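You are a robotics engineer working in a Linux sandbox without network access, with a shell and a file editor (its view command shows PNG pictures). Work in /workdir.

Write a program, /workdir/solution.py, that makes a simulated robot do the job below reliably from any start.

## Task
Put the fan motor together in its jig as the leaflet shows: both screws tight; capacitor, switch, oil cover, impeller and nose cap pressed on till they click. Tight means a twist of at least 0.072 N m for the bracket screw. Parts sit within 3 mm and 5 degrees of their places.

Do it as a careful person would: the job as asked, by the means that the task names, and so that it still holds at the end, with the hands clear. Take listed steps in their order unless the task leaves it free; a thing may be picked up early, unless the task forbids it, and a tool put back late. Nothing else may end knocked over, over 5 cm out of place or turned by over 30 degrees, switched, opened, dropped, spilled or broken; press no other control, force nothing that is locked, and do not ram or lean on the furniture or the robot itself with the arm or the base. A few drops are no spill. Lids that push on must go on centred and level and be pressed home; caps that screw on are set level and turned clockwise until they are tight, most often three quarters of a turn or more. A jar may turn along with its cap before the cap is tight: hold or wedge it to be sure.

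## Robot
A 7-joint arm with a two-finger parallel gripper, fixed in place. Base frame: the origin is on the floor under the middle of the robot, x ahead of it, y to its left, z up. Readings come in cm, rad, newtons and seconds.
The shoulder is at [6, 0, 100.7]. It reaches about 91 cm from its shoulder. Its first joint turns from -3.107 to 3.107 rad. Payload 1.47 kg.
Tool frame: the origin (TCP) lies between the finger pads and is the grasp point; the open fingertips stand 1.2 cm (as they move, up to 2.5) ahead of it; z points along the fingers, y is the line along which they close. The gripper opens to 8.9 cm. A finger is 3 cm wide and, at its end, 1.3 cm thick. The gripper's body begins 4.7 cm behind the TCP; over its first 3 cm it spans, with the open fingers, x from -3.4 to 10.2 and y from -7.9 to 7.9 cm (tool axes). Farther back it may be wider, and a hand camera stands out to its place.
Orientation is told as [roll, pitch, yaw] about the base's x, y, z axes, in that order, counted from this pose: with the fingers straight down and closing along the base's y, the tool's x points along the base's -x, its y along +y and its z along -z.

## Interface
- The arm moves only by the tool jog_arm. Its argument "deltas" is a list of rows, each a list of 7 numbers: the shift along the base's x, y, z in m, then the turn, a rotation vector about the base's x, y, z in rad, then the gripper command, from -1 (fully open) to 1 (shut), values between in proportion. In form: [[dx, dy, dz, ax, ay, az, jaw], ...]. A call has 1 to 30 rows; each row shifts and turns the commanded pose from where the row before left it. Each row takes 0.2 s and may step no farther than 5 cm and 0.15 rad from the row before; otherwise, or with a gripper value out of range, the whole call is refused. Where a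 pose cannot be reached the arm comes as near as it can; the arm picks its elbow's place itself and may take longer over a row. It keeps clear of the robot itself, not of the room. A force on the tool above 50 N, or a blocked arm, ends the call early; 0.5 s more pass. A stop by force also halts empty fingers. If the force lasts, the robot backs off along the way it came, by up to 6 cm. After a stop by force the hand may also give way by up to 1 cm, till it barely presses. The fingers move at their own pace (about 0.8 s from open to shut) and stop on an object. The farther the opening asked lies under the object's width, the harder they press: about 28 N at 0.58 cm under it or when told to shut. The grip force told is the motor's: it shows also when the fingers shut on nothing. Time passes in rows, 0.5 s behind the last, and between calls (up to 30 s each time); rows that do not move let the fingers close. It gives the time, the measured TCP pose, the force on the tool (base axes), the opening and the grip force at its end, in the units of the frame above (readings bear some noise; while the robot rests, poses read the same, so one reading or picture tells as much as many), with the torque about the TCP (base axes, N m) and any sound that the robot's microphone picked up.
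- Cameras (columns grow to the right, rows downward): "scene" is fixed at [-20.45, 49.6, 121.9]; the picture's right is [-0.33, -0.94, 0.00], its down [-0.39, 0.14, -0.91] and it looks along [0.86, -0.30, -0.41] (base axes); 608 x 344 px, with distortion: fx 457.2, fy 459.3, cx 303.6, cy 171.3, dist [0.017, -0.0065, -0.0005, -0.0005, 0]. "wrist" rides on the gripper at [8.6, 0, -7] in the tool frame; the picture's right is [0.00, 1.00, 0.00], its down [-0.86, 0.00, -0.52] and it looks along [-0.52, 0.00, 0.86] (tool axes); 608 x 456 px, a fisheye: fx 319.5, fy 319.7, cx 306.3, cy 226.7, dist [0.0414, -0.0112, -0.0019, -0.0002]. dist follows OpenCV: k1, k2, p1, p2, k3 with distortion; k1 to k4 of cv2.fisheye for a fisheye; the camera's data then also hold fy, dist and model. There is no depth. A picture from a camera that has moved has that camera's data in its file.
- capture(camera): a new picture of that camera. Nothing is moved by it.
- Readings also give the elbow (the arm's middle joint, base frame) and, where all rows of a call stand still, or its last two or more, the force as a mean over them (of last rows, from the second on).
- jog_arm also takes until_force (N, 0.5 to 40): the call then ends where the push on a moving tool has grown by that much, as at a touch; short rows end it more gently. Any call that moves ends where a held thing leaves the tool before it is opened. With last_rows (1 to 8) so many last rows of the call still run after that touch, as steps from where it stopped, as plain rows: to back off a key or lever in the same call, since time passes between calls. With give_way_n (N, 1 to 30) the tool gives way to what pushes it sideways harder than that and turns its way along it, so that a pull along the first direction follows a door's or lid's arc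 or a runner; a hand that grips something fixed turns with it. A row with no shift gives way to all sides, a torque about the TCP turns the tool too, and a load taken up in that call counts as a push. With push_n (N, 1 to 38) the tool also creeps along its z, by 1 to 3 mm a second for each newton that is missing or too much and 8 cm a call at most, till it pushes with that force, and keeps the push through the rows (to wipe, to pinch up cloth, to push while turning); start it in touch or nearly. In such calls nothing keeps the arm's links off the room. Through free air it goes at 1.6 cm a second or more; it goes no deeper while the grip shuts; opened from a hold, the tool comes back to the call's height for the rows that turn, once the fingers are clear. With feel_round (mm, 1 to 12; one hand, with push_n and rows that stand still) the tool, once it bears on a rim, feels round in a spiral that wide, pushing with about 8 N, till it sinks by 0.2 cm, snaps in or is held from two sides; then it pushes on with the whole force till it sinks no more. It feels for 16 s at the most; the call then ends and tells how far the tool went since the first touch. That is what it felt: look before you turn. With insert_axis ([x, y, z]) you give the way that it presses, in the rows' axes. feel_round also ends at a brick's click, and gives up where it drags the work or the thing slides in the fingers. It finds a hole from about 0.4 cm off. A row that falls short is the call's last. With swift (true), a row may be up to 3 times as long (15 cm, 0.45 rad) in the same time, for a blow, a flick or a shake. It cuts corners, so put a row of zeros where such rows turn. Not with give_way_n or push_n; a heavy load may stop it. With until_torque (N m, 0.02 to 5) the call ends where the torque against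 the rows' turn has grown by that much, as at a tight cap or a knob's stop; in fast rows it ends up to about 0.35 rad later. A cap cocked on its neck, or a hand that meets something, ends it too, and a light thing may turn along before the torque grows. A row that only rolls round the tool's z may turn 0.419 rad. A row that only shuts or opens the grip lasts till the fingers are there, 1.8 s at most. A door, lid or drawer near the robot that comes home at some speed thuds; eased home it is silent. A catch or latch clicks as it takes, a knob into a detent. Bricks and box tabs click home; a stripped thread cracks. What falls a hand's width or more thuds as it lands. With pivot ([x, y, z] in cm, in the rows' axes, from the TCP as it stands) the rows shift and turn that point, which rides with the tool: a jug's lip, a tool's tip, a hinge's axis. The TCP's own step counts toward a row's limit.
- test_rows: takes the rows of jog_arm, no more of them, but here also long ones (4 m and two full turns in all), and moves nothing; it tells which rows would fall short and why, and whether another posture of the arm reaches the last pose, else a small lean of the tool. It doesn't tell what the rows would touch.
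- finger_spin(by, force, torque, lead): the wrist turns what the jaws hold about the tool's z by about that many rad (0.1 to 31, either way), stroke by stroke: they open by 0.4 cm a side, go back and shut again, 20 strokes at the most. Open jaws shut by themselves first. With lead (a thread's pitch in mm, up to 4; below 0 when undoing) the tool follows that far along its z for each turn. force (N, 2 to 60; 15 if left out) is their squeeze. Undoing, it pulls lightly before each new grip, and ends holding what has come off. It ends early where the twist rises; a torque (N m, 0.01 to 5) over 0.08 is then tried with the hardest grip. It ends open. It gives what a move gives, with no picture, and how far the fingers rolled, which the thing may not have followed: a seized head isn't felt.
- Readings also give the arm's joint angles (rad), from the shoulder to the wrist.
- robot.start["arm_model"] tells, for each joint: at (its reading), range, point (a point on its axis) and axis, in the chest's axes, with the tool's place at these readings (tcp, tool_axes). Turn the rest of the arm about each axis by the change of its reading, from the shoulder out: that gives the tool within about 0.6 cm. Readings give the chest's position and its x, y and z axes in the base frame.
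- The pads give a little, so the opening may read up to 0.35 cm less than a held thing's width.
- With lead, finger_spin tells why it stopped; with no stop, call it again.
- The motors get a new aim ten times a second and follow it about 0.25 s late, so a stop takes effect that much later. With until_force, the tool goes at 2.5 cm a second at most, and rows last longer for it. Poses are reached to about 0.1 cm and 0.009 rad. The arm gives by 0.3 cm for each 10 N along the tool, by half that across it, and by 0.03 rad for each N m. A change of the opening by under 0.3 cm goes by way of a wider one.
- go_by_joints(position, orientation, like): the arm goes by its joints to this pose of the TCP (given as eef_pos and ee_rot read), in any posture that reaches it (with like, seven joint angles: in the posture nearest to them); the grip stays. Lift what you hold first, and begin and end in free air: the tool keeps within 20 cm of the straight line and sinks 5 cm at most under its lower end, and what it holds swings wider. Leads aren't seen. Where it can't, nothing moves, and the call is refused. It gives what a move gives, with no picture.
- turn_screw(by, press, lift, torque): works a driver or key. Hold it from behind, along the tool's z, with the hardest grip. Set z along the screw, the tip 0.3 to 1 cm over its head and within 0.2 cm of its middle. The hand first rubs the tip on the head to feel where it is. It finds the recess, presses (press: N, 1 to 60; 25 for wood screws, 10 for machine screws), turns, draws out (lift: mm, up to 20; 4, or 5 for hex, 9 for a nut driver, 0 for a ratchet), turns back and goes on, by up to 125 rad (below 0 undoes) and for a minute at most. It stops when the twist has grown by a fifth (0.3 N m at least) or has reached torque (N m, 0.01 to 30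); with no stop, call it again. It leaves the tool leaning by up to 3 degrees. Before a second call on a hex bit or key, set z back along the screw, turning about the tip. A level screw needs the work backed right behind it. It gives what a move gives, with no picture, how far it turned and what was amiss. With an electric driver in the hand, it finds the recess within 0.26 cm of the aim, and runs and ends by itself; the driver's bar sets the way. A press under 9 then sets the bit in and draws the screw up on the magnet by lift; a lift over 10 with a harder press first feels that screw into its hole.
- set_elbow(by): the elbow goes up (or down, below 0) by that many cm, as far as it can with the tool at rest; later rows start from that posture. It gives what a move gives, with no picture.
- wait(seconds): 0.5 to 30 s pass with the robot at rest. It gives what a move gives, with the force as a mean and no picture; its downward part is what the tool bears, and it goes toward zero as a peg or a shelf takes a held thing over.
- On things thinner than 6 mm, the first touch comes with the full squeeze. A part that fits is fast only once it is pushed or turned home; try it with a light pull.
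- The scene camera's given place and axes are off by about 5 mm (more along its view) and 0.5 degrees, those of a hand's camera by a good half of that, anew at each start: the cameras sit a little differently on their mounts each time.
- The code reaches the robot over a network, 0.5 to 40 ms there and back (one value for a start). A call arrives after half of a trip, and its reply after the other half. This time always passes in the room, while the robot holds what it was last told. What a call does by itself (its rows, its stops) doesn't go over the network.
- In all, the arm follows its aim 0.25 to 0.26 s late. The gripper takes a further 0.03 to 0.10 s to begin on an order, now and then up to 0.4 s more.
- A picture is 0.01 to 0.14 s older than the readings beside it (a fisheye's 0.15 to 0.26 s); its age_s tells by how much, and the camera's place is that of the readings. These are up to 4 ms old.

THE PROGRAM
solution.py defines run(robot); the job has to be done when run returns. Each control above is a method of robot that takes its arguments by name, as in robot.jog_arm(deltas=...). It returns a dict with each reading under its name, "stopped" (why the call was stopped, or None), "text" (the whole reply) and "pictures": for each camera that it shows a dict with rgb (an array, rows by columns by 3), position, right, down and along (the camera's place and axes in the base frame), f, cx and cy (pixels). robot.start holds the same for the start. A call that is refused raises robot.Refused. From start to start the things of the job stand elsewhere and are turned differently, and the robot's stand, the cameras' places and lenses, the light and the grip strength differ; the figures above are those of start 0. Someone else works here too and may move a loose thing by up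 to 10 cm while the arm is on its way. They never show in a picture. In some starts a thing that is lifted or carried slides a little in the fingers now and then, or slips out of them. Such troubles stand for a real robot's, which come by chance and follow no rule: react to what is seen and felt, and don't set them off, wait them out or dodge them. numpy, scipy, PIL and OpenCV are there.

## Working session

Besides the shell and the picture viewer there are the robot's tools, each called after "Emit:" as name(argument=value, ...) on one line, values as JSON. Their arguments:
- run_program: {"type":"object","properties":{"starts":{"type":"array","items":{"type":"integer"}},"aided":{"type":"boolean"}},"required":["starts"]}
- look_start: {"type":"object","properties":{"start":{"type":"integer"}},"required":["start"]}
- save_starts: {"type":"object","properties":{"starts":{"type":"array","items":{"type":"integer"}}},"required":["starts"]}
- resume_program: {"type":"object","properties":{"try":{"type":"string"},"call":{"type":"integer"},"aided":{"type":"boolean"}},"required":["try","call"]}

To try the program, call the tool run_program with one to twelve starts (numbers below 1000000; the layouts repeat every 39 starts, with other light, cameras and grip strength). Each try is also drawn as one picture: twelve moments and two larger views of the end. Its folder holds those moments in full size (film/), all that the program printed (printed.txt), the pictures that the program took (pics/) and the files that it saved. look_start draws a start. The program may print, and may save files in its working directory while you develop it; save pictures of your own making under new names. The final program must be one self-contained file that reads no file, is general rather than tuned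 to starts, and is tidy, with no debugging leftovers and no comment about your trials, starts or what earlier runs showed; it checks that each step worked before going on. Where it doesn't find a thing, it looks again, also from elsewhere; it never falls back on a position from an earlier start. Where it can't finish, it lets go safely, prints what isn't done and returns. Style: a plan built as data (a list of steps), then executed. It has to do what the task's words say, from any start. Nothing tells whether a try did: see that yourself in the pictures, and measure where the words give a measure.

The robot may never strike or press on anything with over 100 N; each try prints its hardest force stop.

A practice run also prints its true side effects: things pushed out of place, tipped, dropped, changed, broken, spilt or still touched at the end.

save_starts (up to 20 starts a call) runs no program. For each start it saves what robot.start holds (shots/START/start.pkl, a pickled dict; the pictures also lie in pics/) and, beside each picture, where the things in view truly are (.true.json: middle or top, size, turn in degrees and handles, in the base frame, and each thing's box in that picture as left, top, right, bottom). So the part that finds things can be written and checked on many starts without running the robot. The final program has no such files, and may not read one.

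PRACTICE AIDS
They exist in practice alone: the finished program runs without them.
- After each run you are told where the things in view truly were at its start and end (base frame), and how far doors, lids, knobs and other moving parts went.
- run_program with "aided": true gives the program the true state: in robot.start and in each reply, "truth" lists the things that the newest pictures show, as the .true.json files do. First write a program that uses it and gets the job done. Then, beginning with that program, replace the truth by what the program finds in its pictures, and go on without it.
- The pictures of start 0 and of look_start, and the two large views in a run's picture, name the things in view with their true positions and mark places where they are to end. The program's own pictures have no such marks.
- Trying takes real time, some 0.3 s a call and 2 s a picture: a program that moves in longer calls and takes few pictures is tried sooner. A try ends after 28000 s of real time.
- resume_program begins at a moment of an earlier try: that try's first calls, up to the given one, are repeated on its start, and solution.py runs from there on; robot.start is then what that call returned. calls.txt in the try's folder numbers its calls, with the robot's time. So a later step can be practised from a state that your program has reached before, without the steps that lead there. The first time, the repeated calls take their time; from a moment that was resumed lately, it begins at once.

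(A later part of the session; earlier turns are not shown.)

```bash
cd /workdir && cat src/30_arm.py src/35_relief.py src/40_view.py
```

```text
# ---------------------------------------------------------------- the arm and its hand

WIDE_OPEN = 8.85
LENS = pose((8.6, 0, -7), turn(-31.2 * DEG * EY) @ turn(90 * DEG * EZ))


def fingertip(opening):
    """How far the fingertips stand ahead of the TCP."""
    return np.sqrt(5.5 ** 2 - (opening / 2 - 0.9035) ** 2) - 3.004


def aimed(bearing, tilt):
    """Tool axes with the camera's side towards a bearing and the fingers leaning that way by a tilt."""
    return turn(np.multiply.outer(bearing, EZ)) @ turn(np.multiply.outer(tilt, -EY)) @ np.diag([1.0, -1, -1])


@cache
def fingers(opening):
    side, tip = opening / 2, fingertip(opening)
    return Shape(mirrored([(-1.52, 1.52, side, side + 1.3, tip - 1.3, tip),
                           (-1.52, 1.52, side, side + 1.7, tip - 3.8, tip - 1.3),
                           (-1.52, 1.52, side + 0.3, min(side + 4.3, 4.9 + 0.68 * side), tip - 7, tip - 3.8)], axis=1))


PALM = Shape([(-3.5, 3.5, -6.3, 6.3, -15, -4.6), (3.5, 11.1, -2.8, 2.8, -14, -6.5), (-6, -3.5, -2, 2, -13.5, -9.8)],
             [(0, 0, 4.3, -28, -15)])
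JOINT = Shape(balls=[(0, 5.7)])


@cache
def hand_points(opening):
    """Points on the hand, in the tool's axes."""
    return np.concatenate([fingers(opening).skin(0.5), PALM.skin(1.3)]).astype(np.float32)


class Chain:
    """The arm's kinematics. Solutions twist the upper arm and the forearm as little as they can;
    where the last joint would meet its stop, the elbow swings to the left, away from the door."""

    ROLLS = -2.7, 2.45

    def __init__(self, start):
        model = start["arm_model"]
        chest = pose(start["chest position"], np.transpose(start["chest axes"]))
        self.home, self.range = np.array(model["at"]), np.array(model["range"])
        self.points, self.axes = apply(chest, model["point"]), unit(model["axis"]) @ chest[:3, :3].T
        self.tool = chest @ pose(model["tcp"], np.transpose(model["tool_axes"]))
        self.shoulder = self.points[0]

    def forward(self, joints):
        """The tool's poses, and the joints' places and axes, for rows of joint angles."""
        frame, points, axes = np.tile(np.eye(4), (len(joints), 1, 1)), [], []
        for point, axis, angle in zip(self.points, self.axes, (joints - self.home).T):
            points.append(apply(frame, point))
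            axes.append(frame[:, :3, :3] @ axis)
            r = turn(np.outer(angle, axis))
            frame = frame @ pose(point - r @ point, r)
        return frame @ self.tool, np.stack(points, 1), np.stack(axes, 1)

    def guess(self, tools):
        """Rough joint angles for tool poses, with the elbow up."""
        wrist = apply(tools, -25 * EZ) - self.shoulder
        bearing = np.arctan2(wrist[:, 1], wrist[:, 0])
        lift = ((norm(wrist[:, :2]) - 33) / 32).clip(-0.2, 1.2)
        ahead, left, up = (turn(np.outer(-bearing, EZ)) @ tools[:, :3, 2:3])[..., 0].T
        below = -ahead * np.cos(lift) - up * np.sin(lift)
        bend = np.copysign(np.arcsin(np.hypot(left, below).clip(0, 1)), below)
        twist = np.arctan2(left * np.sign(bend), np.abs(below) + 0.1)
        joints = np.c_[bearing, 0.4 + 0.3 * lift, 0 * lift, 2.4 - 0.7 * lift, twist, bend, 0 * lift]
        roll = self.forward(joints)[0][:, :3, :2].swapaxes(1, 2) @ tools[:, :3, :2]
        joints[:, 6] = np.arctan2(roll[:, 1, 0] - roll[:, 0, 1], roll[:, 0, 0] + roll[:, 1, 1])
        return joints

    def solve(self, tools, seed=None):
        """Joint angles for a stack of tool poses, and which of them the arm reaches."""
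        joints = self.guess(tools) if seed is None else np.zeros((len(tools), 7)) + seed
        busy, miss, liked = np.arange(len(tools)), np.ones(len(tools)), np.eye(7)[6] * self.ROLLS[1]
        for _ in range(30):
            if seed is None:
                joints[joints[:, 6] < self.ROLLS[0], 6] += 2 * np.pi
            reached, points, axes = self.forward(joints[busy])
            error = np.c_[(tools[busy, :3, 3] - reached[:, :3, 3]) / 30, turn_between(reached, tools[busy])]
            slope = np.concatenate([cross(axes, reached[:, None, :3, 3] - points) / 30, axes], 2)
            springs = np.array([0, 0, 8e-4, 0, 1.5e-4, 0, 0]) + np.outer(joints[busy, 6] > self.ROLLS[1], liked) * 2e-3
            pull = slope @ error[..., None] + (springs * (liked - joints[busy]))[..., None]
            step = np.linalg.solve(slope @ slope.swapaxes(1, 2) + (springs[..., None] + 3e-4) * np.eye(7), pull)[..., 0]
            size = np.abs(step).max(1)
            joints[busy] += step * np.minimum(1, 0.4 / (size + 1e-9))[:, None]
            miss[busy] = norm(error)
            busy = busy[size > 4e-3]
            if not len(busy):
                break
        return joints, (miss < 8e-3) & (joints[:, 3] > 0.5) & (self.leeway(joints) > 0.06)

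    def leeway(self, joints):
        return np.minimum(joints - self.range[:, 0], self.range[:, 1] - joints).min(1)

    def strains(self, tools, seed=None):
        """Joint angles for tool poses, and how awkward they are; without end where they leave no room to move."""
        joints, reached = self.solve(tools, seed)
        _, _, upper, elbow, fore, bend, roll = np.abs(joints).T
        easy = reached & (self.leeway(joints) > 0.18) & (elbow > 0.72) & (upper < 0.8) & (fore < 2.1) & (roll < 2.75)
        strain = 0.03 * roll + upper + 2 * (np.abs(elbow - 1.9) - 0.8).clip(0) + 4 * (0.9 - elbow).clip(0) + (0.25 - bend).clip(0)
        return joints, np.where(easy, strain, np.inf)

    def link_points(self, joints):
        """Points on the wrist, the elbow and the forearm, which bulges to one side at the wrist."""
        _, points, axes = self.forward(joints)
        wrist, elbow, along, bulge = points[:, 5], points[:, 3], axes[:, 4], points[:, 5] - 5.2 * axes[:, 5]
        middles = np.stack([wrist, bulge - along, bulge - 6 * along, bulge - 11 * along, wrist - 16 * along, elbow], 1)
        return np.concatenate([middles + offset for offset in JOINT.skin(2.5)], 1)


class Arm:
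    """Moves the arm and keeps its last readings."""

    READINGS = np.diag([-1.0, 1, -1])

    def __init__(self, robot):
        self.robot, self.chain, self.reply = robot, Chain(robot.start), robot.start
        self.aim, self.jaw, self.clicks = self.tool, -1.0, 0

    @property
    def tool(self):
        return pose(self.reply["eef_pos"], Rotation.from_euler("xyz", self.reply["ee_rot"]).as_matrix() @ self.READINGS)

    @property
    def joints(self):
        return np.array(self.reply["joint angles"])

    @property
    def opening(self):
        return self.reply["gripper_width"]

    def call(self, control, **arguments):
        """Works a control. Tells whether it ended at the force or the torque that was asked."""
        try:
            self.reply = getattr(self.robot, control)(**arguments)
        except self.robot.Refused as refusal:
            raise NoWay(f"the robot refused: {refusal}") from None
        self.clicks += any(line.startswith("heard") and ("snap" in line or "click" in line)
                           for line in self.reply["text"].splitlines())
        stopped = self.reply["stopped"]
        if stopped:
            self.aim = self.tool
            if "asked" not in stopped:
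                raise (Slip if "left the tool" in stopped else Trouble)(stopped)
        return bool(stopped)

    def follow(self, tools, **guards):
        """Moves through poses, one to a row. Tells whether a guard ended the move."""
        before = np.r_[[self.aim], tools[:-1]]
        rows = np.c_[(tools - before)[:, :3, 3] / 100, turn_between(before, tools), [self.jaw] * len(tools)].tolist()
        for row in range(0, len(rows), 30):
            if self.call("jog_arm", deltas=rows[row:row + 30], **guards):
                return True
        self.aim = tools[-1]
        return False

    def jog(self, goal, step=3.0, **guards):
        """Moves in a straight line. Tells whether a guard ended the move."""
        count = np.ceil(max(1, norm((goal - self.aim)[:3, 3]) / step, norm(turn_between(self.aim, goal)) / 0.14))
        return self.follow(between(self.aim, goal, np.arange(1, count + 1) / count), **guards)

    def trim(self, goal, tolerance=0.04, tries=3):
        """Takes out what the tool misses a place by."""
        for _ in range(tries):
            miss = (goal - self.tool)[:3, 3]
            if np.abs(miss).max() < tolerance or norm(miss) > 0.5:
                break
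            self.jog(shifted(self.aim, miss))
        self.aim = goal

    def swing(self, goal, joints, halvings=3):
        """Moves by the joints. A wide way, or one that the robot refuses, is taken by halves, at last straight."""
        way = np.linspace(self.joints, joints, 9)
        tools = self.chain.forward(way)[0]
        places, angles = tools[:, :3, 3], roll_pitch_yaw(goal[:3, :3] @ self.READINGS)
        aside = places - np.linspace(places[0], places[-1], 9)
        if norm(aside).max() < 16 and places[:, 2].min() > places[[0, -1], 2].min() - 4:
            with suppress(NoWay):
                self.call("go_by_joints", position=goal[:3, 3].tolist(), orientation=angles.tolist(), like=joints.tolist())
                self.aim = goal
                return
        if halvings:
            self.swing(tools[4], way[4], halvings - 1)
            self.swing(goal, joints, halvings - 1)
        else:
            self.jog(goal, 2.0)

    def grip(self, opening):
        """Opens the fingers so far; at zero they squeeze."""
        self.jaw = float(np.clip(1 - (opening + 0.05) / 4.45, -1, 1)) if opening else 1.0
        self.call("jog_arm", deltas=[[0.0] * 6 + [self.jaw]])

    def ratchet(self, angle, strokes):
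        """Shuts the fingers, rolls the hand, opens them as before and rolls back, so many times."""
        roll = np.r_[0, 0, 0, self.aim[:3, 2] * angle / 4]
        rows = [[*(roll * way).tolist(), jaw] for sign, jaw in ((1, 1.0), (-1, self.jaw)) for way in (0, *[sign] * 4)]
        for done in range(0, strokes, 3):
            self.call("jog_arm", deltas=rows * min(3, strokes - done))

    def picture(self, camera="wrist"):
        self.call("wait", seconds=0.5)
        return self.robot.capture(camera=camera)["pictures"][camera]


# ---------------------------------------------------------------- free space

class Relief:
    """A map of heights over and around the bench, in the jig's axes."""

    CELL, CORNER, CELLS = 0.1, np.array([-62.0, -70.0]), (1020, 1200)

    def __init__(self, bench, leaflet, heights=None):
        self.bench, self.back, self.leaflet, self.widened = bench, inverse(bench).astype(np.float32), leaflet, {}
        self.heights = np.zeros(self.CELLS, np.float32) if heights is None else heights

    @classmethod
    def of_room(cls, bench, shoulder, leaflet, doubt=0.0):
        """The wall, the door, the leaflet, the neighbouring kit and the robot's own stand."""
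        u, v = np.ix_(*(np.arange(count) * cls.CELL + low for count, low in zip(cls.CELLS, cls.CORNER)))
        base = apply(inverse(bench), shoulder)
        from_base = np.hypot(u - base[0], v - base[1])

        def block(height, u0, u1, v0, v1):
            return np.float32(height) * ((u > u0 - doubt) & (u < u1 + doubt) & (v > v0 - doubt) & (v < v1 + doubt))

        foot, slope, middle = leaflet
        heights = reduce(np.maximum, [
            block(200, 34.5, 99, -99, 99), block(200, 30.35, 99, -99, -4.9),
            ((v - foot - slope * u + 0.1 + doubt) * 1.45).clip(0, 27) * block(1, middle - 21.5, middle + 21.5, 0, 99),
            ((v - 23.5 + doubt) * 1.45).clip(0, 27) * block(1, -99, -35, 0, 99),
            block(1.4, -99, -29.7, 7.8, 18.7), block(4.5, -99, -30.6, 10.4, 17.2), block(8, -99, -38, 7.8, 18.7),
            block(2.2, -99, -34.1, -9, 2.2), np.where(from_base < 8, 35, 3 * (from_base < 20))])
        return cls(bench, leaflet, heights.astype(np.float32))

    def cells(self, local):
        index = ((local[..., :2] - self.CORNER.astype(np.float32)) / self.CELL + 0.5).astype(np.int32)
        return index[..., 0].clip(0, self.CELLS[0] - 1), index[..., 1].clip(0, self.CELLS[1] - 1)

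    def adding(self, things):
        heights = self.heights.copy()
        for thing in things:
            local = apply(self.back @ thing.pose, thing.kind.shape.skin(0.1))
            np.maximum.at(heights, self.cells(local), local[:, 2].astype(np.float32))
        return Relief(self.bench, self.leaflet, heights)

    def before_leaflet(self, points):
        u, v, z = apply(self.back, points).T
        return (v < self.leaflet[0] + self.leaflet[1] * u + 0.5 * z - 0.35) | (np.abs(u - self.leaflet[2]) > 22)

    def height_at(self, point):
        u, v = self.cells(apply(self.back, point))
        return self.heights[max(u - 1, 0):u + 2, max(v - 1, 0):v + 2].max()

    def headroom(self, poses, points, margin=0.0):
        """For each pose, how far its points keep above all that stands within a margin of them."""
        if margin not in self.widened:
            width = 2 * round(margin / self.CELL) + 1
            self.widened[margin] = cv2.dilate(self.heights, cv2.getStructuringElement(cv2.MORPH_ELLIPSE, (width, width)))
        if poses.ndim == 3 and len(poses) > 1 and poses.size * points.size > 5e7:
            return np.concatenate([self.headroom(half, points, margin) for half in np.array_split(poses, 2)])
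        local = apply((self.back @ poses).astype(np.float32), points.astype(np.float32))
        return (local[..., 2] - self.widened[margin][self.cells(local)]).min(-1)


# ---------------------------------------------------------------- pictures

class View:
    """A picture, with the camera's pose and the hand that stands in its way."""

    def __init__(self, picture, tool=None, opening=WIDE_OPEN, mount=np.eye(4)):
        self.rgb, self.tool, self.fingers = picture["rgb"], tool, fingers(round(opening, 1))
        self.focal = np.array([picture["f"], picture.get("fy", picture["f"])])
        self.centre = np.array([picture["cx"], picture["cy"]])
        self.lens, self.fisheye = picture.get("dist", np.zeros(5)), picture.get("model") == "fisheye"
        axes = Rotation.from_matrix(np.transpose([picture[k] for k in ("right", "down", "along")])).as_matrix()
        self.nominal = pose(picture["position"], axes) if tool is None else tool @ LENS
        self.pose = self.nominal @ mount

    @property
    def eye(self):
        return self.pose[:3, 3]

    def project(self, points):
        """Pixels of points; those far off the axis land outside the picture."""
        local = (points - self.eye) @ self.pose[:3, :3]
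        radius = np.hypot(local[..., 0], local[..., 1]) + 1e-9
        angle, k = np.arctan2(radius, local[..., 2]), self.lens
        if self.fisheye:
            square = angle.clip(0, 1.3) ** 2
            spread = angle * (1 + square * (k[0] + square * (k[1] + square * (k[2] + square * k[3]))))
        else:
            flat = np.tan(angle.clip(0, 1.0))
            spread = flat * (1 + k[0] * flat ** 2 + k[1] * flat ** 4)
        return local[..., :2] * (spread / radius)[..., None] * self.focal + self.centre

    @staticmethod
    def sample(image, pixels, method=cv2.INTER_LINEAR):
        pixels = pixels.astype(np.float32)
        return cv2.remap(image, pixels[..., 0], pixels[..., 1], method)

    def shows(self, pixels):
        """Which pixels lie in the picture's sharp part, above the gripper's body?"""
        height, width = self.rgb.shape[:2]
        inside = (pixels > 5).all(-1) & (pixels < (width - 6, height * (0.89 if self.fisheye else 0.98))).all(-1)
        return inside & (norm((pixels - self.centre) / self.focal) < 1.08)

    def unhidden(self, points, things):
        """The indices of the points that are in the picture, with neither a finger nor a thing before them."""
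        kept = np.flatnonzero(self.shows(self.project(points)) & (points[:, 2] > TABLE - 0.15))
        middle = points.mean(0)
        ray, size = unit(middle - self.eye), norm(points - middle).max()
        screens = [(self.fingers, self.tool)] + [(thing.kind.shape, thing.pose) for thing in things
                                                 if norm(cross(thing.middle - self.eye, ray)) < thing.kind.size + size]
        for shape, place in screens:
            back = inverse(place)
            kept = kept[~shape.hides(apply(back, points[kept]), apply(back, self.eye))]
        return kept

    @cached_property
    def tones(self):
        """The picture with dark parts and colours brought out, for finding edges."""
        root = np.sqrt(cv2.GaussianBlur(self.rgb.astype(np.float32), (0, 0), 0.6) + 10)
        return 2 * root - root.mean(-1, keepdims=True)

    @cached_property
    def grain(self):
        """Per pixel: how the edge there runs, as the cosine and the sine of twice its normal's angle."""
        x, y = (cv2.Sobel(self.tones, cv2.CV_32F, *way) / 8 for way in ((1, 0), (0, 1)))
        grain = np.dstack([(x * x - y * y).sum(-1), 2 * (x * y).sum(-1)])
        return grain * (self.clear / (norm(grain) + 0.06))[..., None]

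    @cached_property
    def clear(self):
        """1 where a pixel shows the room, 0 where it shows the hand."""
        height, width = self.rgb.shape[:2]
        mask = self.shows(np.stack(np.meshgrid(np.arange(width), np.arange(height)), -1)).astype(np.uint8)
        if self.tool is not None:
            self.blot(mask, self.tool, self.fingers.pieces, 9)
        return mask.astype(np.float32)

    def apart_from(self, things):
        """1 where a pixel shows neither the hand nor some things; of a fixture only the metal and the holes count."""
        mask = self.clear.copy()
        for thing in things:
            shape = thing.kind.shape
            details = shape if thing.kind.colours else Shape(rods=[*shape.rods, *[(*b[:3], b[4], b[4]) for b in shape.bores]])
            self.blot(mask, thing.pose, details.pieces, 3)
        return mask

    def blot(self, mask, place, pieces, rim):
        """Clears the pixels of a mask that convex pieces cover, and a rim round them."""
        for piece in pieces:
            pixels = self.project(apply(place, (piece[:, None] + piece).reshape(-1, 3) / 2))
            outline = cv2.convexHull(pixels.round().astype(np.int32))
            cv2.fillConvexPoly(mask, outline, 0)
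            cv2.polylines(mask, [outline], True, 0, rim)

    @cached_property
    def logs(self):
        """Per pixel: log brightness, log red over green and log blue over green."""
        red, green, blue = np.log(cv2.GaussianBlur(self.rgb.astype(np.float32), (0, 0), 0.8) + 6).transpose(2, 0, 1)
        return np.stack([(red + green + blue) / 3, red - green, blue - green], -1)

    def paint(self, bench, green, leaflet):
        """Works out how likely each pixel is of each colour, given the bench top's own green."""
        hue, odds = self.logs[..., 1:] - green[1:].astype(np.float32), {}
        grain = 0.012 * np.exp(green[0] - self.logs[..., 0]).astype(np.float32)
        for name, (start, end, spread) in PALETTE.items():
            start, way = np.float32(start), np.float32(end) - np.float32(start)
            off = hue - start - ((hue - start) @ way / (way @ way)).clip(0, 1)[..., None] * way
            odds[name] = (1 + (off ** 2).sum(-1) / (4 * (spread ** 2 + grain ** 2))) ** -4
        total = sum(odds.values()) + 1e-3
        self.colours = {name: value / total for name, value in odds.items()}
        top = np.ones(total.shape, np.uint8)
        for u, row in lattice(np.arange(BENCH_RIGHT, -50, -5), range(8)):
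            tile = lattice((u - 5, u), (row / 8, (row + 1) / 8), (0,))
            tile[:, 1] = BENCH_FRONT + tile[:, 1] * (leaflet[0] + leaflet[1] * tile[:, 0] - BENCH_FRONT)
            self.blot(top, bench, [tile], 1)
        self.beyond = top.astype(np.float32)
        unusual = 0
        for width in (17, 31):
            usual = np.log(cv2.medianBlur(self.rgb, width).astype(np.float32) + 6)
            odd = self.logs - np.stack([usual.mean(-1), usual[..., 0] - usual[..., 1], usual[..., 2] - usual[..., 1]], -1)
            unusual = np.maximum(unusual, (norm(odd * np.float32([1, 3, 3])) / 0.25 - 0.4).clip(0, 1))
        pale = self.colours["grey"] + 0.5 * (self.colours["bench"] + self.colours["wood"] + self.colours["copper"])
        self.colours["speck"] = cv2.GaussianBlur(unusual * pale, (0, 0), 1.0)
        self.colours["grey"] *= 1 - 0.55 * self.beyond * (1 - 0.6 * unusual)

    def flatten(self, image, points):
        """An image's values at a sheet of points, and how much they count."""
        pixels = self.project(points)
        return self.sample(image, pixels), self.sample(self.clear, pixels)

    def nearest_edges(self, points, tangents, reach):
        """For points on edges: how many pixels off the picture's edge lies, how sure that is,
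        and how that offset changes as the point moves."""
        pixels = self.project(points)
        slopes = np.stack([self.project(points + 0.01 * axis) - pixels for axis in np.eye(3)], -1) / 0.01
        along = unit((slopes @ tangents[..., None])[..., 0])
        across = along[:, ::-1] * (-1, 1)
        half = max(2, int(2.5 * reach))
        steps = np.arange(-half - 1, half + 1.01, 0.5)
        line = pixels[:, None] + across[:, None] * steps[:, None]
        profile = sum(self.sample(self.tones, line + k * along[:, None], cv2.INTER_CUBIC) for k in (-1, 0, 1)) / 3
        change = norm(profile[:, 2:] - profile[:, :-2])
        before, here, after, steps = change[:, :-2], change[:, 1:-1], change[:, 2:], steps[2:-2]
        merit = ((here >= after) & (here > before)) * here.clip(0, 1) * np.exp(-0.5 * (steps / reach) ** 2)
        best = np.arange(len(points)), merit.argmax(1)
        offset = steps[best[1]] + 0.25 * (before - after)[best] / (before - 2 * here + after)[best].clip(None, -1e-6)
        weight = (merit[best] > 0) * ((here[best] - 0.12) / 0.5).clip(0, 1)
        return offset.clip(-half, half), weight, (across[:, None] @ slopes)[:, 0]
```

```bash
cd /workdir && cat src/50_fit.py src/55_find.py
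```

```text
# ---------------------------------------------------------------- fitting shapes to pictures

@dataclass(eq=False)
class Thing:
    name: str
    kind: Kind
    pose: np.ndarray = None
    outline: tuple = None       # its edges as one picture showed them, to be looked for in place of its kind's

    @property
    def middle(self):
        return apply(self.pose, self.kind.middle)

    @property
    def rise(self):
        """How far its middle is above its lowest point."""
        return self.middle[2] - apply(self.pose, self.kind.shape.skin(0.3))[:, 2].min()

    @property
    def on_edge(self):
        return self.rise > 1.3 * self.kind.middle[2] and abs(self.pose[2, 2]) < 0.9


def visible_edges(thing, view, others):
    """Points on the edges of a thing that a view should show, and their directions, in the thing's axes."""
    if thing.outline:
        return thing.outline
    distance = norm(thing.middle - view.eye)
    spacing = next((s for s in (0.12, 0.2, 0.35) if s > distance / 110 * min(2, 0.6 + thing.kind.size / 5)), 0.6)
    points, tangents, out = thing.kind.shape.edges(apply(inverse(thing.pose), view.eye), spacing)
    placed = apply(thing.pose, points + 0.03 * out)
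    kept = view.unhidden(placed, [other for other in others if other is not thing])
    return points[kept], tangents[kept]


def pulls(place, edges, view, reach):
    """Edge points in the room, their offsets in the picture, the offsets' weights and slopes."""
    points = apply(place, edges[0])
    offset, weight, slope = view.nearest_edges(points, edges[1] @ place[:3, :3].T, reach)
    weight *= np.where(points[:, 2] < TABLE + 0.1, 0.25, 1) / (1 + (2 * offset / reach) ** 2)
    return points, offset, weight, slope


def traced(thing, view, others):
    """A thing's edges, set right on those in a view; None if the view shows too few of them."""
    points, tangents = edges = visible_edges(thing, view, others)
    if not len(points):
        return None
    _, offset, weight, slope = pulls(thing.pose, edges, view, 5)
    points, kept = points + (slope * (offset / norm(slope) ** 2)[:, None]) @ thing.pose[:3, :3], weight > 0.05
    return (points[kept], tangents[kept]) if kept.sum() > 7 else None


def fit(things, views, others, slack, reaches=(4, 3, 2, 1.5, 1, 1), axes=np.eye(3), about=None, worth=np.inf):
    """Moves things together till their edges lie on those in the views. The slack tells how far they may
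    be off along and about the axes; a view is worth so many separate readings at most.
    Returns the share of their edges that the views bear out."""
    about, moved = things[0].middle if about is None else about, np.zeros(6)
    basis = np.kron(np.eye(2), axes)
    stiffness = np.diag(1 / np.maximum(slack, 1e-4) ** 2)
    found = shown = 0
    for round_, reach in enumerate(reaches):
        if round_ % 3 == 0:
            seen = [(thing, view, visible_edges(thing, view, others)) for thing in things for view in views]
        normal, pull, found, shown = stiffness.copy(), -stiffness @ moved, 0, 0
        for thing, view, edges in seen:
            if len(edges[0]):
                points, offset, weight, slope = pulls(thing.pose, edges, view, reach)
                rows = np.c_[slope, cross(points - about, slope)] @ basis
                counted = weight / (reach ** 2 + 2 * weight.sum() / worth)
                normal += rows.T @ (rows * counted[:, None])
                pull += rows.T @ (counted * offset)
                found += weight.sum()
                shown += np.where(points[:, 2] < TABLE + 0.1, 0.25, 1).sum()
        step = np.linalg.solve(normal, pull)
        moved += step
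        for thing in things:
            thing.pose = nudged(thing.pose, basis @ step, about)
        about = about + axes @ step[:3]
    return found / (shown + 5)


def calibrate(fixtures, views, others, mount, reaches):
    """Fits the fixtures and the camera's place on its mount together. Returns that place."""
    size = 6 + 3 * len(fixtures)
    for reach in reaches:
        normal, pull = np.eye(size) * 10, np.zeros(size)
        for view, (index, thing) in product(views, enumerate(fixtures)):
            edges = visible_edges(thing, view, others)
            if len(edges[0]) and norm(thing.middle - view.eye) < 45:
                points, offset, weight, slope = pulls(thing.pose, edges, view, reach)
                rows, axes = np.zeros((len(points), size)), view.pose[:3, :3]
                rows[:, :6] = -np.c_[slope @ axes, cross(points - view.eye, slope) @ axes]
                rows[:, 6 + 3 * index:9 + 3 * index] = np.c_[slope[:, :2], cross(points - thing.middle, slope)[:, 2]]
                normal += rows.T @ (rows * weight[:, None])
                pull += rows.T @ (weight * offset)
        step = np.linalg.solve(normal, pull)
        mount = mount @ pose(step[:3], turn(step[3:6]))
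        for view in views:
            view.pose = view.nominal @ mount
        for thing, (x, y, yaw) in zip(fixtures, step[6:].reshape(-1, 3)):
            thing.pose = nudged(thing.pose, np.array([x, y, 0, 0, 0, yaw]), thing.middle)
    return mount


def find_bench(views, middle, half, cell, yaws):
    """Where the wooden fixtures stand on the green bench, near a place: the jig's pose and how well it fits."""
    def sheet(extent):
        steps = np.arange(-extent, extent + cell / 2, cell)
        return lattice(steps, steps, [0]).reshape(len(steps), len(steps), 3)

    maps = []
    for height in (1.2, 0):
        total, count = 0, 1e-3
        for view in views:
            logs, seen = view.flatten(view.logs, sheet(half + 36) + (*middle[:2], TABLE + height))
            red, blue = logs[..., 1], logs[..., 2]
            if height:
                match = ((red - blue - 0.35) / 0.2).clip(0, 1) * ((red - 0.05) / 0.1).clip(0, 1)
            else:
                match = ((-red - blue - 0.1) / 0.1).clip(0, 1) * (-red / 0.05).clip(0, 1)
            total, count = total + seen * (2 * match - 1), count + seen
        maps.append((total / count).astype(np.float32))
    found = []
    for yaw in yaws:
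        u, v, _ = (sheet(36) @ turn(yaw * EZ)).transpose(2, 0, 1)
        off = np.min([np.maximum(np.abs(u - x) - kind.shape.boxes[0, 0, 1], np.abs(v - y) - kind.shape.boxes[0, 1, 1])
                      for kind, (x, y) in FIXTURES.values()], 0)
        beyond, near = np.maximum(u - 30, -11 - v), (u > -25) & (v < 22)
        patterns = [(off < 0, (off > 0.5) & (off < 4)), (near & (beyond < 0) & (off > 1), near & (beyond > 0) & (beyond < 6))]
        score = sum(cv2.matchTemplate(image, (yes / yes.sum() - no / no.sum()).astype(np.float32), cv2.TM_CCORR)
                    for image, (yes, no) in zip(maps, patterns))
        place = np.array(np.unravel_index(score.argmax(), score.shape)) * cell - half + middle[:2]
        found.append((pose((*place, TABLE), yaw=yaw), score.max()))
    return max(found, key=lambda entry: entry[1])


def bench_green(views, bench):
    """The bench top's own brightness and hue in the views."""
    spots = apply(bench, lattice(np.arange(-28, 29), np.arange(-10, 23), [0]))[None]
    return np.median(np.concatenate([logs[clear > 0.99] for logs, clear in (v.flatten(v.logs, spots) for v in views)]), 0)


def find_leaflet(views, bench, green):
    """The line v = a + b u along which the leaflet's foot meets the bench, and the u of its middle."""
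    u, v = np.arange(-33, 30.1, 0.5), np.arange(14, 36, 0.1)
    spots, rise = apply(bench, lattice(u, v, [0])).reshape(len(u), len(v), 3), 0
    for view in views:
        logs, clear = view.flatten(view.logs, spots)
        paper = (norm(logs[..., 1:] - green[1:]) / 0.15).clip(0, 1)
        rise += sum(np.roll(paper, -k, 1) - np.roll(paper, k, 1) for k in (1, 3, 5)) * np.roll(clear, -5, 1) * clear
    lines = lattice(np.arange(20, 30, 0.1), np.arange(-0.12, 0.12, 0.005))
    rows = ((lines[:, :1] + lines[:, 1:] * u - v[0]) / 0.1).round().astype(int)
    along = rise[np.arange(len(u)), rows]
    best = along.sum(1).argmax()
    under = np.convolve((along[best] / np.median(along[best])).clip(0, 1), np.ones(85), "valid")
    return (*lines[best], u[42 + under.argmax()])


# ---------------------------------------------------------------- finding things

SURE = 0.3      # a thing that fits the views so well is beyond doubt


class Blobs:
    """How much some views agree on a kind's colours in the cells over an area (u0, u1, v0, v1) of the bench.
    Known things explain their part of the pictures; if the kind may lie askew on them, only their own colours."""

    def __init__(self, kind, views, known, bench, area, askew=False):
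        cell = np.array([0.2, 0.2, max(0.25, (min(2 * kind.size, 9) + 2.5) / 16, 0.6 * askew)])
        corner, levels = np.array([area[0], area[2], cell[2] / 2]), 22 if askew else 16
        coarse = np.ceil([(area[1] - area[0]) / 0.8, (area[3] - area[2]) / 0.8]).astype(int)
        sheet = lattice(np.arange(coarse[0]) * 0.8 + 0.3, np.arange(coarse[1]) * 0.8 + 0.3, [0]).reshape(*coarse, 3) + corner
        total = np.zeros((levels, 4 * coarse[0], 4 * coarse[1], 2), np.float32)
        for view in views:
            unexplained = view.apart_from(known)
            own = sum(view.colours[name] * (view.apart_from([t for t in known if name in (*t.kind.colours, "speck")])
                                            if askew else unexplained) for name in kind.colours)
            weight = np.maximum(own, unexplained * (0.35 + 0.65 * (own + view.colours["bench"]).clip(0, 1)))
            if "grey" in kind.colours or kind is SCREW:
                weight *= 1 - 0.7 * view.beyond
            image = np.dstack([own * weight, weight + (0.03 if askew else 0.15) * (view.clear - unexplained)])
            for level, layer in enumerate(total):
                points = apply(bench, sheet + EZ * level * cell[2])
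                near, pixels = (cv2.resize(a.astype(np.float32), None, fx=4, fy=4)
                                for a in ((30 / norm(points - view.eye)) ** 2, view.project(points)))
                layer += view.sample(image, pixels) * near[..., None]
        self.kind, self.volume = kind, np.pad(np.moveaxis(total[..., 0] / (total[..., 1] + 0.15), 0, 2) ** 2, 1)
        self.to_cells = pose(-corner / cell + 1.5, np.diag(1 / cell)) @ inverse(bench)

    def mean(self, poses, points):
        """For each pose, the mean at its points."""
        index = apply((self.to_cells @ poses).astype(np.float32), points).astype(np.int32)
        return self.volume[tuple(index[..., i].clip(0, self.volume.shape[i] - 1) for i in range(3))].mean(1)

    def scatter(self, axes, chance):
        """Random middles for a thing with some axes, such that it reaches into a blob."""
        weights, count = self.volume.ravel() ** 3, len(axes)
        cells = np.flatnonzero(weights >= 1e-3 * weights.max())
        weights = weights[cells].astype(float) + 1e-12
        cells = np.transpose(np.unravel_index(chance.choice(cells, count, p=weights / weights.sum()), self.volume.shape))
        offsets = (axes @ (chance.choice(self.kind.probes[0], count) - self.kind.middle)[..., None])[..., 0]
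        return apply(inverse(self.to_cells), cells + 0.5) - offsets * chance.random((count, 1)) ** 0.3


def likely_poses(kind, blobs, ground, chance, count, usual):
    """Poses in which a thing fills a blob, resting in its usual way or in any way."""
    inside, outside = kind.probes

    def judged(axes, middles):
        poses = pose(middles - axes @ kind.middle, axes)
        poses[:, 2, 3] -= ground.headroom(poses, inside * 0.9 + kind.middle * 0.1) - 0.04 * kind.size
        filling = blobs.mean(poses, inside) - 0.8 * blobs.mean(poses, outside)
        return poses, filling * ground.before_leaflet(apply(poses, kind.middle))

    draws = 2500 if usual else 6000
    rests = np.array([shortest_turn(down, -EZ) for down in kind.downs[:1 if usual else None]])
    leans = chance.normal(0, 0.4, (draws, 3)) * (chance.random((draws, 1)) < 0.25 * (not usual))
    axes = turn(np.outer(chance.uniform(0, 2 * np.pi, draws), EZ) + leans) @ rests[chance.integers(len(rests), size=draws)]
    poses, scores = judged(axes, blobs.scatter(axes, chance))
    for spread, keep in ((1, 60), (0.7, 40), (0.5, 30), (0.3, 20), (0.2, 20)):
        best = distinct(kind, poses, scores, keep)
        poses, scores, brood = poses[best], scores[best], np.repeat(poses[best], 24, 0)
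        twists = chance.normal(0, 0.25 * spread, (len(brood), 3))
        twists[::1 if usual else 2, :2] = 0
        shifts = chance.normal(0, spread * (0.15 + 0.08 * kind.size), (len(brood), 3))
        young, their = judged(turn(twists) @ brood[:, :3, :3], apply(brood, kind.middle) + shifts)
        poses, scores = np.r_[poses, young], np.r_[scores, their]
    best = distinct(kind, poses, scores, count)
    return poses[best][scores[best] > 0.4 * scores.max()]


SIGHTS = Rotation.random(400, 0).apply(EZ)


@cache
def outlines(kind):
    """For each direction of sight: points on a kind's edges, and points a little farther along them."""
    found = []
    for sight in SIGHTS:
        points, tangents, _ = kind.shape.edges(kind.middle + 22 * sight, 0.2 if kind.size > 2 else 0.12)
        found.append(np.array([points, points + 0.05 * tangents])[:, np.linspace(0, len(points) - 1, 64).astype(int)])
    return np.float32(found).reshape(len(SIGHTS), -1, 3)


def edge_match(kind, poses, view, blur):
    """For each pose, how well a thing's edges run along those in a view, blurred by some pixels."""
    eyes = ((view.eye - apply(poses, kind.middle))[:, None] @ poses[:, :3, :3])[:, 0]
    points = outlines(kind)[(eyes @ SIGHTS.T).argmax(1)] @ poses[:, :3, :3].swapaxes(1, 2) + poses[:, None, :3, 3]
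    here, ahead = np.split(view.project(points), 2, 1)
    x, y = np.moveaxis(unit(ahead - here), -1, 0)
    grain = view.sample(cv2.GaussianBlur(view.grain, (0, 0), blur), here)
    return np.sqrt(blur) * (grain[..., 0] * (y * y - x * x) - 2 * grain[..., 1] * x * y).mean(1)


def askew_poses(kind, blobs, views, ground, chance):
    """The best poses for a thing that may lie any way, as on the motor, bred from random ones."""
    inside, outside = (points[:50] for points in kind.probes)
    axes = turn(chance.normal(0, 2, (30000, 3)))
    middles = blobs.scatter(axes, chance)
    for spread, keep, blur in ((1, 3000, 0), (1.2, 1500, 8), (1, 1000, 8), (1, 700, 8), (0.8, 500, 6), (0.7, 400, 6),
                               (0.6, 300, 4), (0.45, 200, 4), (0.3, 100, 3), (0.2, 40, 2), (0.12, 30, 2), (0, 4, 2)):
        poses = pose(middles - axes @ kind.middle, axes)
        scores = 0.5 * blobs.mean(poses, inside) - 0.25 * blobs.mean(poses, outside)
        scores += 0.1 * ground.headroom(poses, inside * 0.8 + kind.middle * 0.2).clip(None, 0)
        if blur:
            scores += np.mean([edge_match(kind, poses, view, max(1, blur * min(1, 0.3 + kind.size / 6))) for view in views], 0)
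        poses, young = poses[np.argsort(-scores)[:keep] if keep > 100 else distinct(kind, poses, scores, keep)], min(30, 6000 // keep)
        brood = np.repeat(poses, young, 0)
        change = spread * np.sqrt(chance.random(len(brood)) * (np.arange(len(brood)) % young > 0))[:, None]
        axes = turn(chance.normal(0, 0.3, (len(brood), 3)) * change) @ brood[:, :3, :3]
        middles = apply(brood, kind.middle) + chance.normal(0, 0.15 + 0.08 * kind.size, (len(brood), 3)) * change
    return poses


def distinct(kind, poses, scores, count):
    """The best poses that differ from each other, and only a few from any one place."""
    middles, left, chosen = apply(poses, kind.middle), scores.copy(), []
    crowd = np.zeros(len(poses))
    while len(chosen) < count and left.max() > -1:
        best = left.argmax()
        chosen.append(best)
        away = norm(middles - middles[best])
        alike = np.abs(poses[:, :3, 2] @ poses[best, :3, 2]) > 0.93
        if kind.folds:
            alike &= np.abs(poses[:, :3, 0] @ poses[best, :3, 0]) > 0.93
        crowd += away < kind.size
        left[(alike & (away < 0.3 + 0.25 * kind.size)) | (crowd >= max(3, count / 4))] = -9
    return np.array(chosen)


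def colour_match(thing, views, others):
    """How well the views show a thing's colours on it, and other colours round it."""
    kind, others = thing.kind, [other for other in others if other is not thing]
    inside, outside = kind.probes
    spots = np.r_[inside[:70] * 0.9 + kind.middle * 0.1, outside, np.reshape([spot for spot, _ in kind.marks], (-1, 3))]
    group = np.r_[[0] * 70, [1] * len(outside), 2 + np.arange(len(kind.marks))].astype(int)
    total, count = np.zeros(group.max() + 1), np.full(group.max() + 1, 1e-3)
    for view in views:
        eye = apply(inverse(thing.pose), view.eye)
        free = ~kind.shape.hides(spots + 2 * kind.size * unit(spots - eye), eye)
        shown = view.unhidden(apply(thing.pose, spots), others)
        shown = shown[free[shown] | (group[shown] != 1)]
        if len(shown):
            pixels = view.project(apply(thing.pose, spots[shown]))[None]
            own = sum(view.sample(view.colours[name], pixels)[0] for name in kind.colours)
            marked = [view.sample(view.colours[name], pixels)[0] for _, name in kind.marks]
            counts = view.sample(view.clear, pixels)[0] * (1 - 0.8 * (kind is SCREW) * view.sample(view.beyond, pixels)[0])
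            np.add.at(total, group[shown], np.choose(group[shown], [own, own, *marked]) * counts)
            np.add.at(count, group[shown], counts)
    doubt = np.r_[0, 0, [0.5] * len(kind.marks)]
    body, around, *marks = (total + 0.5 * doubt) / (count + doubt)
    return (0.6 * body + 0.4 * np.mean(marks or body)) * (1 - 0.8 * around)


def best_views(thing, views, count=6):
    """The nearest views that have the thing in the picture."""
    showing = [v for v in views if v.sample(v.clear, v.project(thing.middle)[None, None])[0, 0] > 0.9]
    return sorted(showing, key=lambda view: norm(view.eye - thing.middle))[:count]


def resting_poses(thing, ground):
    """The poses near a thing's own in which it lies at rest on a level face."""
    kind, down = thing.kind, -thing.pose[2, :3]
    spins = np.arange(0, 360, 360 // kind.folds) * DEG if kind.folds else [np.arctan2(down[0], -down[1])]
    downs = np.array([turn(EZ * spin) @ unit(d) for d in kind.downs for spin in spins])
    downs = np.unique(np.r_[downs, -downs if kind.reversible else downs].round(5) + 0, axis=0)
    for near in downs[downs @ down > np.cos(0.2 + 0.2 / kind.size)]:
        righting = turn_between(np.eye(3), shortest_turn(thing.pose[:3, :3] @ near, -EZ))
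        flat = nudged(thing.pose, np.r_[0, 0, 0, righting], thing.middle)
        lowest = apply(flat, kind.shape.skin(0.1))[:, 2].min()
        level = min((TABLE, TABLE + ground.height_at(thing.middle)), key=lambda z: abs(z - lowest))
        if abs(level - lowest) < 0.4 + 0.1 * kind.size:
            yield shifted(flat, EZ * (level - lowest))


def propped(thing, others, ground):
    """Is there anything that a thing could lean on?"""
    points = apply(thing.pose, thing.kind.shape.skin(0.3))
    near = [apply(other.pose, other.kind.shape.skin(0.3)) for other in others
            if norm(other.middle - thing.middle) < other.kind.size + thing.kind.size]
    touching = near and np.isfinite(cKDTree(points).query(np.concatenate(near), distance_upper_bound=0.4)[0]).any()
    return touching or not ground.before_leaflet(points).all()


def settle(thing, views, others, ground, reaches=(3, 2, 2, 1.5, 1, 1), level=False):
    """Fits a loose thing to the views, at rest on its support where they allow it. Returns how well it fits."""
    kind, views, others = thing.kind, best_views(thing, views), [other for other in others if other is not thing]
    share = fit([thing], views, others, (0.5, 0.5, 0.3, 0, 0, 0.3) if level else (0.5, 0.5, 0.3, 0.25, 0.25, 0.3), reaches)
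    trials = [(share * (0.88 if kind is not SCREW and propped(thing, others, ground) else 0.55), thing.pose)]
    for place in resting_poses(thing, ground):
        flat = Thing(thing.name, kind, place)
        trials.append((fit([flat], views, others, (0.5, 0.5, 0, 0, 0, 0.3), (3, 1.5, 1)) + 0.05, flat.pose))
    share, thing.pose = max(trials, key=first)
    sunk = ground.headroom(thing.pose, kind.probes[0] * 0.7 + kind.middle * 0.3)
    odd = kind.downs[0] == UPRIGHT and not kind.reversible and thing.pose[2, 2] < -0.5
    possible = -0.3 < sunk < 0.4 + 0.3 * kind.size and ground.before_leaflet(thing.pose[:3, 3] if kind is SCREW else thing.middle)
    return share * colour_match(thing, views, others) * (1 if possible else 0.4) * (1 - 0.15 * odd)


def shaken(thing, views, others, chance):
    """The pose near a thing's own, leaning or not, whose edges the views bear out best."""
    views, best = best_views(thing, views, 4), (0, thing)
    for _ in range(24):
        shake = chance.normal(0, [0.1 + 0.04 * thing.kind.size] * 3 + [0.12] * 3)
        trial = Thing(thing.name, thing.kind, nudged(best[1].pose, shake, best[1].middle))
        reaches = np.array([3, 2, 1.5, 1, 0.8, 0.5, 0.5, 0, 0]) * min(4, thing.kind.size)
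        best = max(best, (fit([trial], views, others, (0.5, 0.5, 0.5, 0.25, 0.25, 0.3), reaches.clip(1)), trial), key=first)
    return best[1]


def find(name, kind, views, known, ground, area, chance):
    """The candidates for a thing in an area of the bench, the best first, with how well they fit."""
    blobs, found = Blobs(kind, views, known, ground.bench, area), []
    for usual, count in ((True, 3), (False, 5)):
        for place in likely_poses(kind, blobs, ground, chance, count * (2 if kind is SCREW else 1), usual):
            variants = [0 * EZ]
            if kind.folds == 1:
                variants.append(np.pi * EZ)
            elif not kind.reversible and not (usual and kind.downs[0] == UPRIGHT):
                variants.append(np.pi * EY)
            if kind is SWITCH:
                variants += [np.pi / 2 * EY, -np.pi / 2 * EY]
            for variant in variants:
                thing = Thing(name, kind, kind.turned(place, variant))
                found.append((settle(thing, views, known, ground, level=usual), thing))
    for attempt in range(12):
        found.sort(key=first, reverse=True)
        if not found or found[0][0] > 0.45:
            break
        near = found[attempt % min(3, len(found))][1]
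        shake = chance.normal(0, [0.1 + 0.06 * kind.size] * 3 + [0.15] * 3)
        thing = Thing(name, kind, nudged(near.pose, shake, near.middle))
        found.append((settle(thing, views, known, ground), thing))
    score, near = max(found, key=first, default=(0, None))
    if 0.2 * SURE < score < SURE:
        thing = shaken(near, views, known, chance)
        found.append((settle(thing, views, known, ground), thing))
    if max(map(first, found), default=0) < 0.65 * SURE and len(views) < 5:
        for place in askew_poses(kind, Blobs(kind, views, known, ground.bench, area, True), views, ground, chance):
            thing = Thing(name, kind, kind.upward(place))
            found.append((1.4 * settle(thing, views, known, ground), thing))
    return sorted(found, key=first, reverse=True)
```

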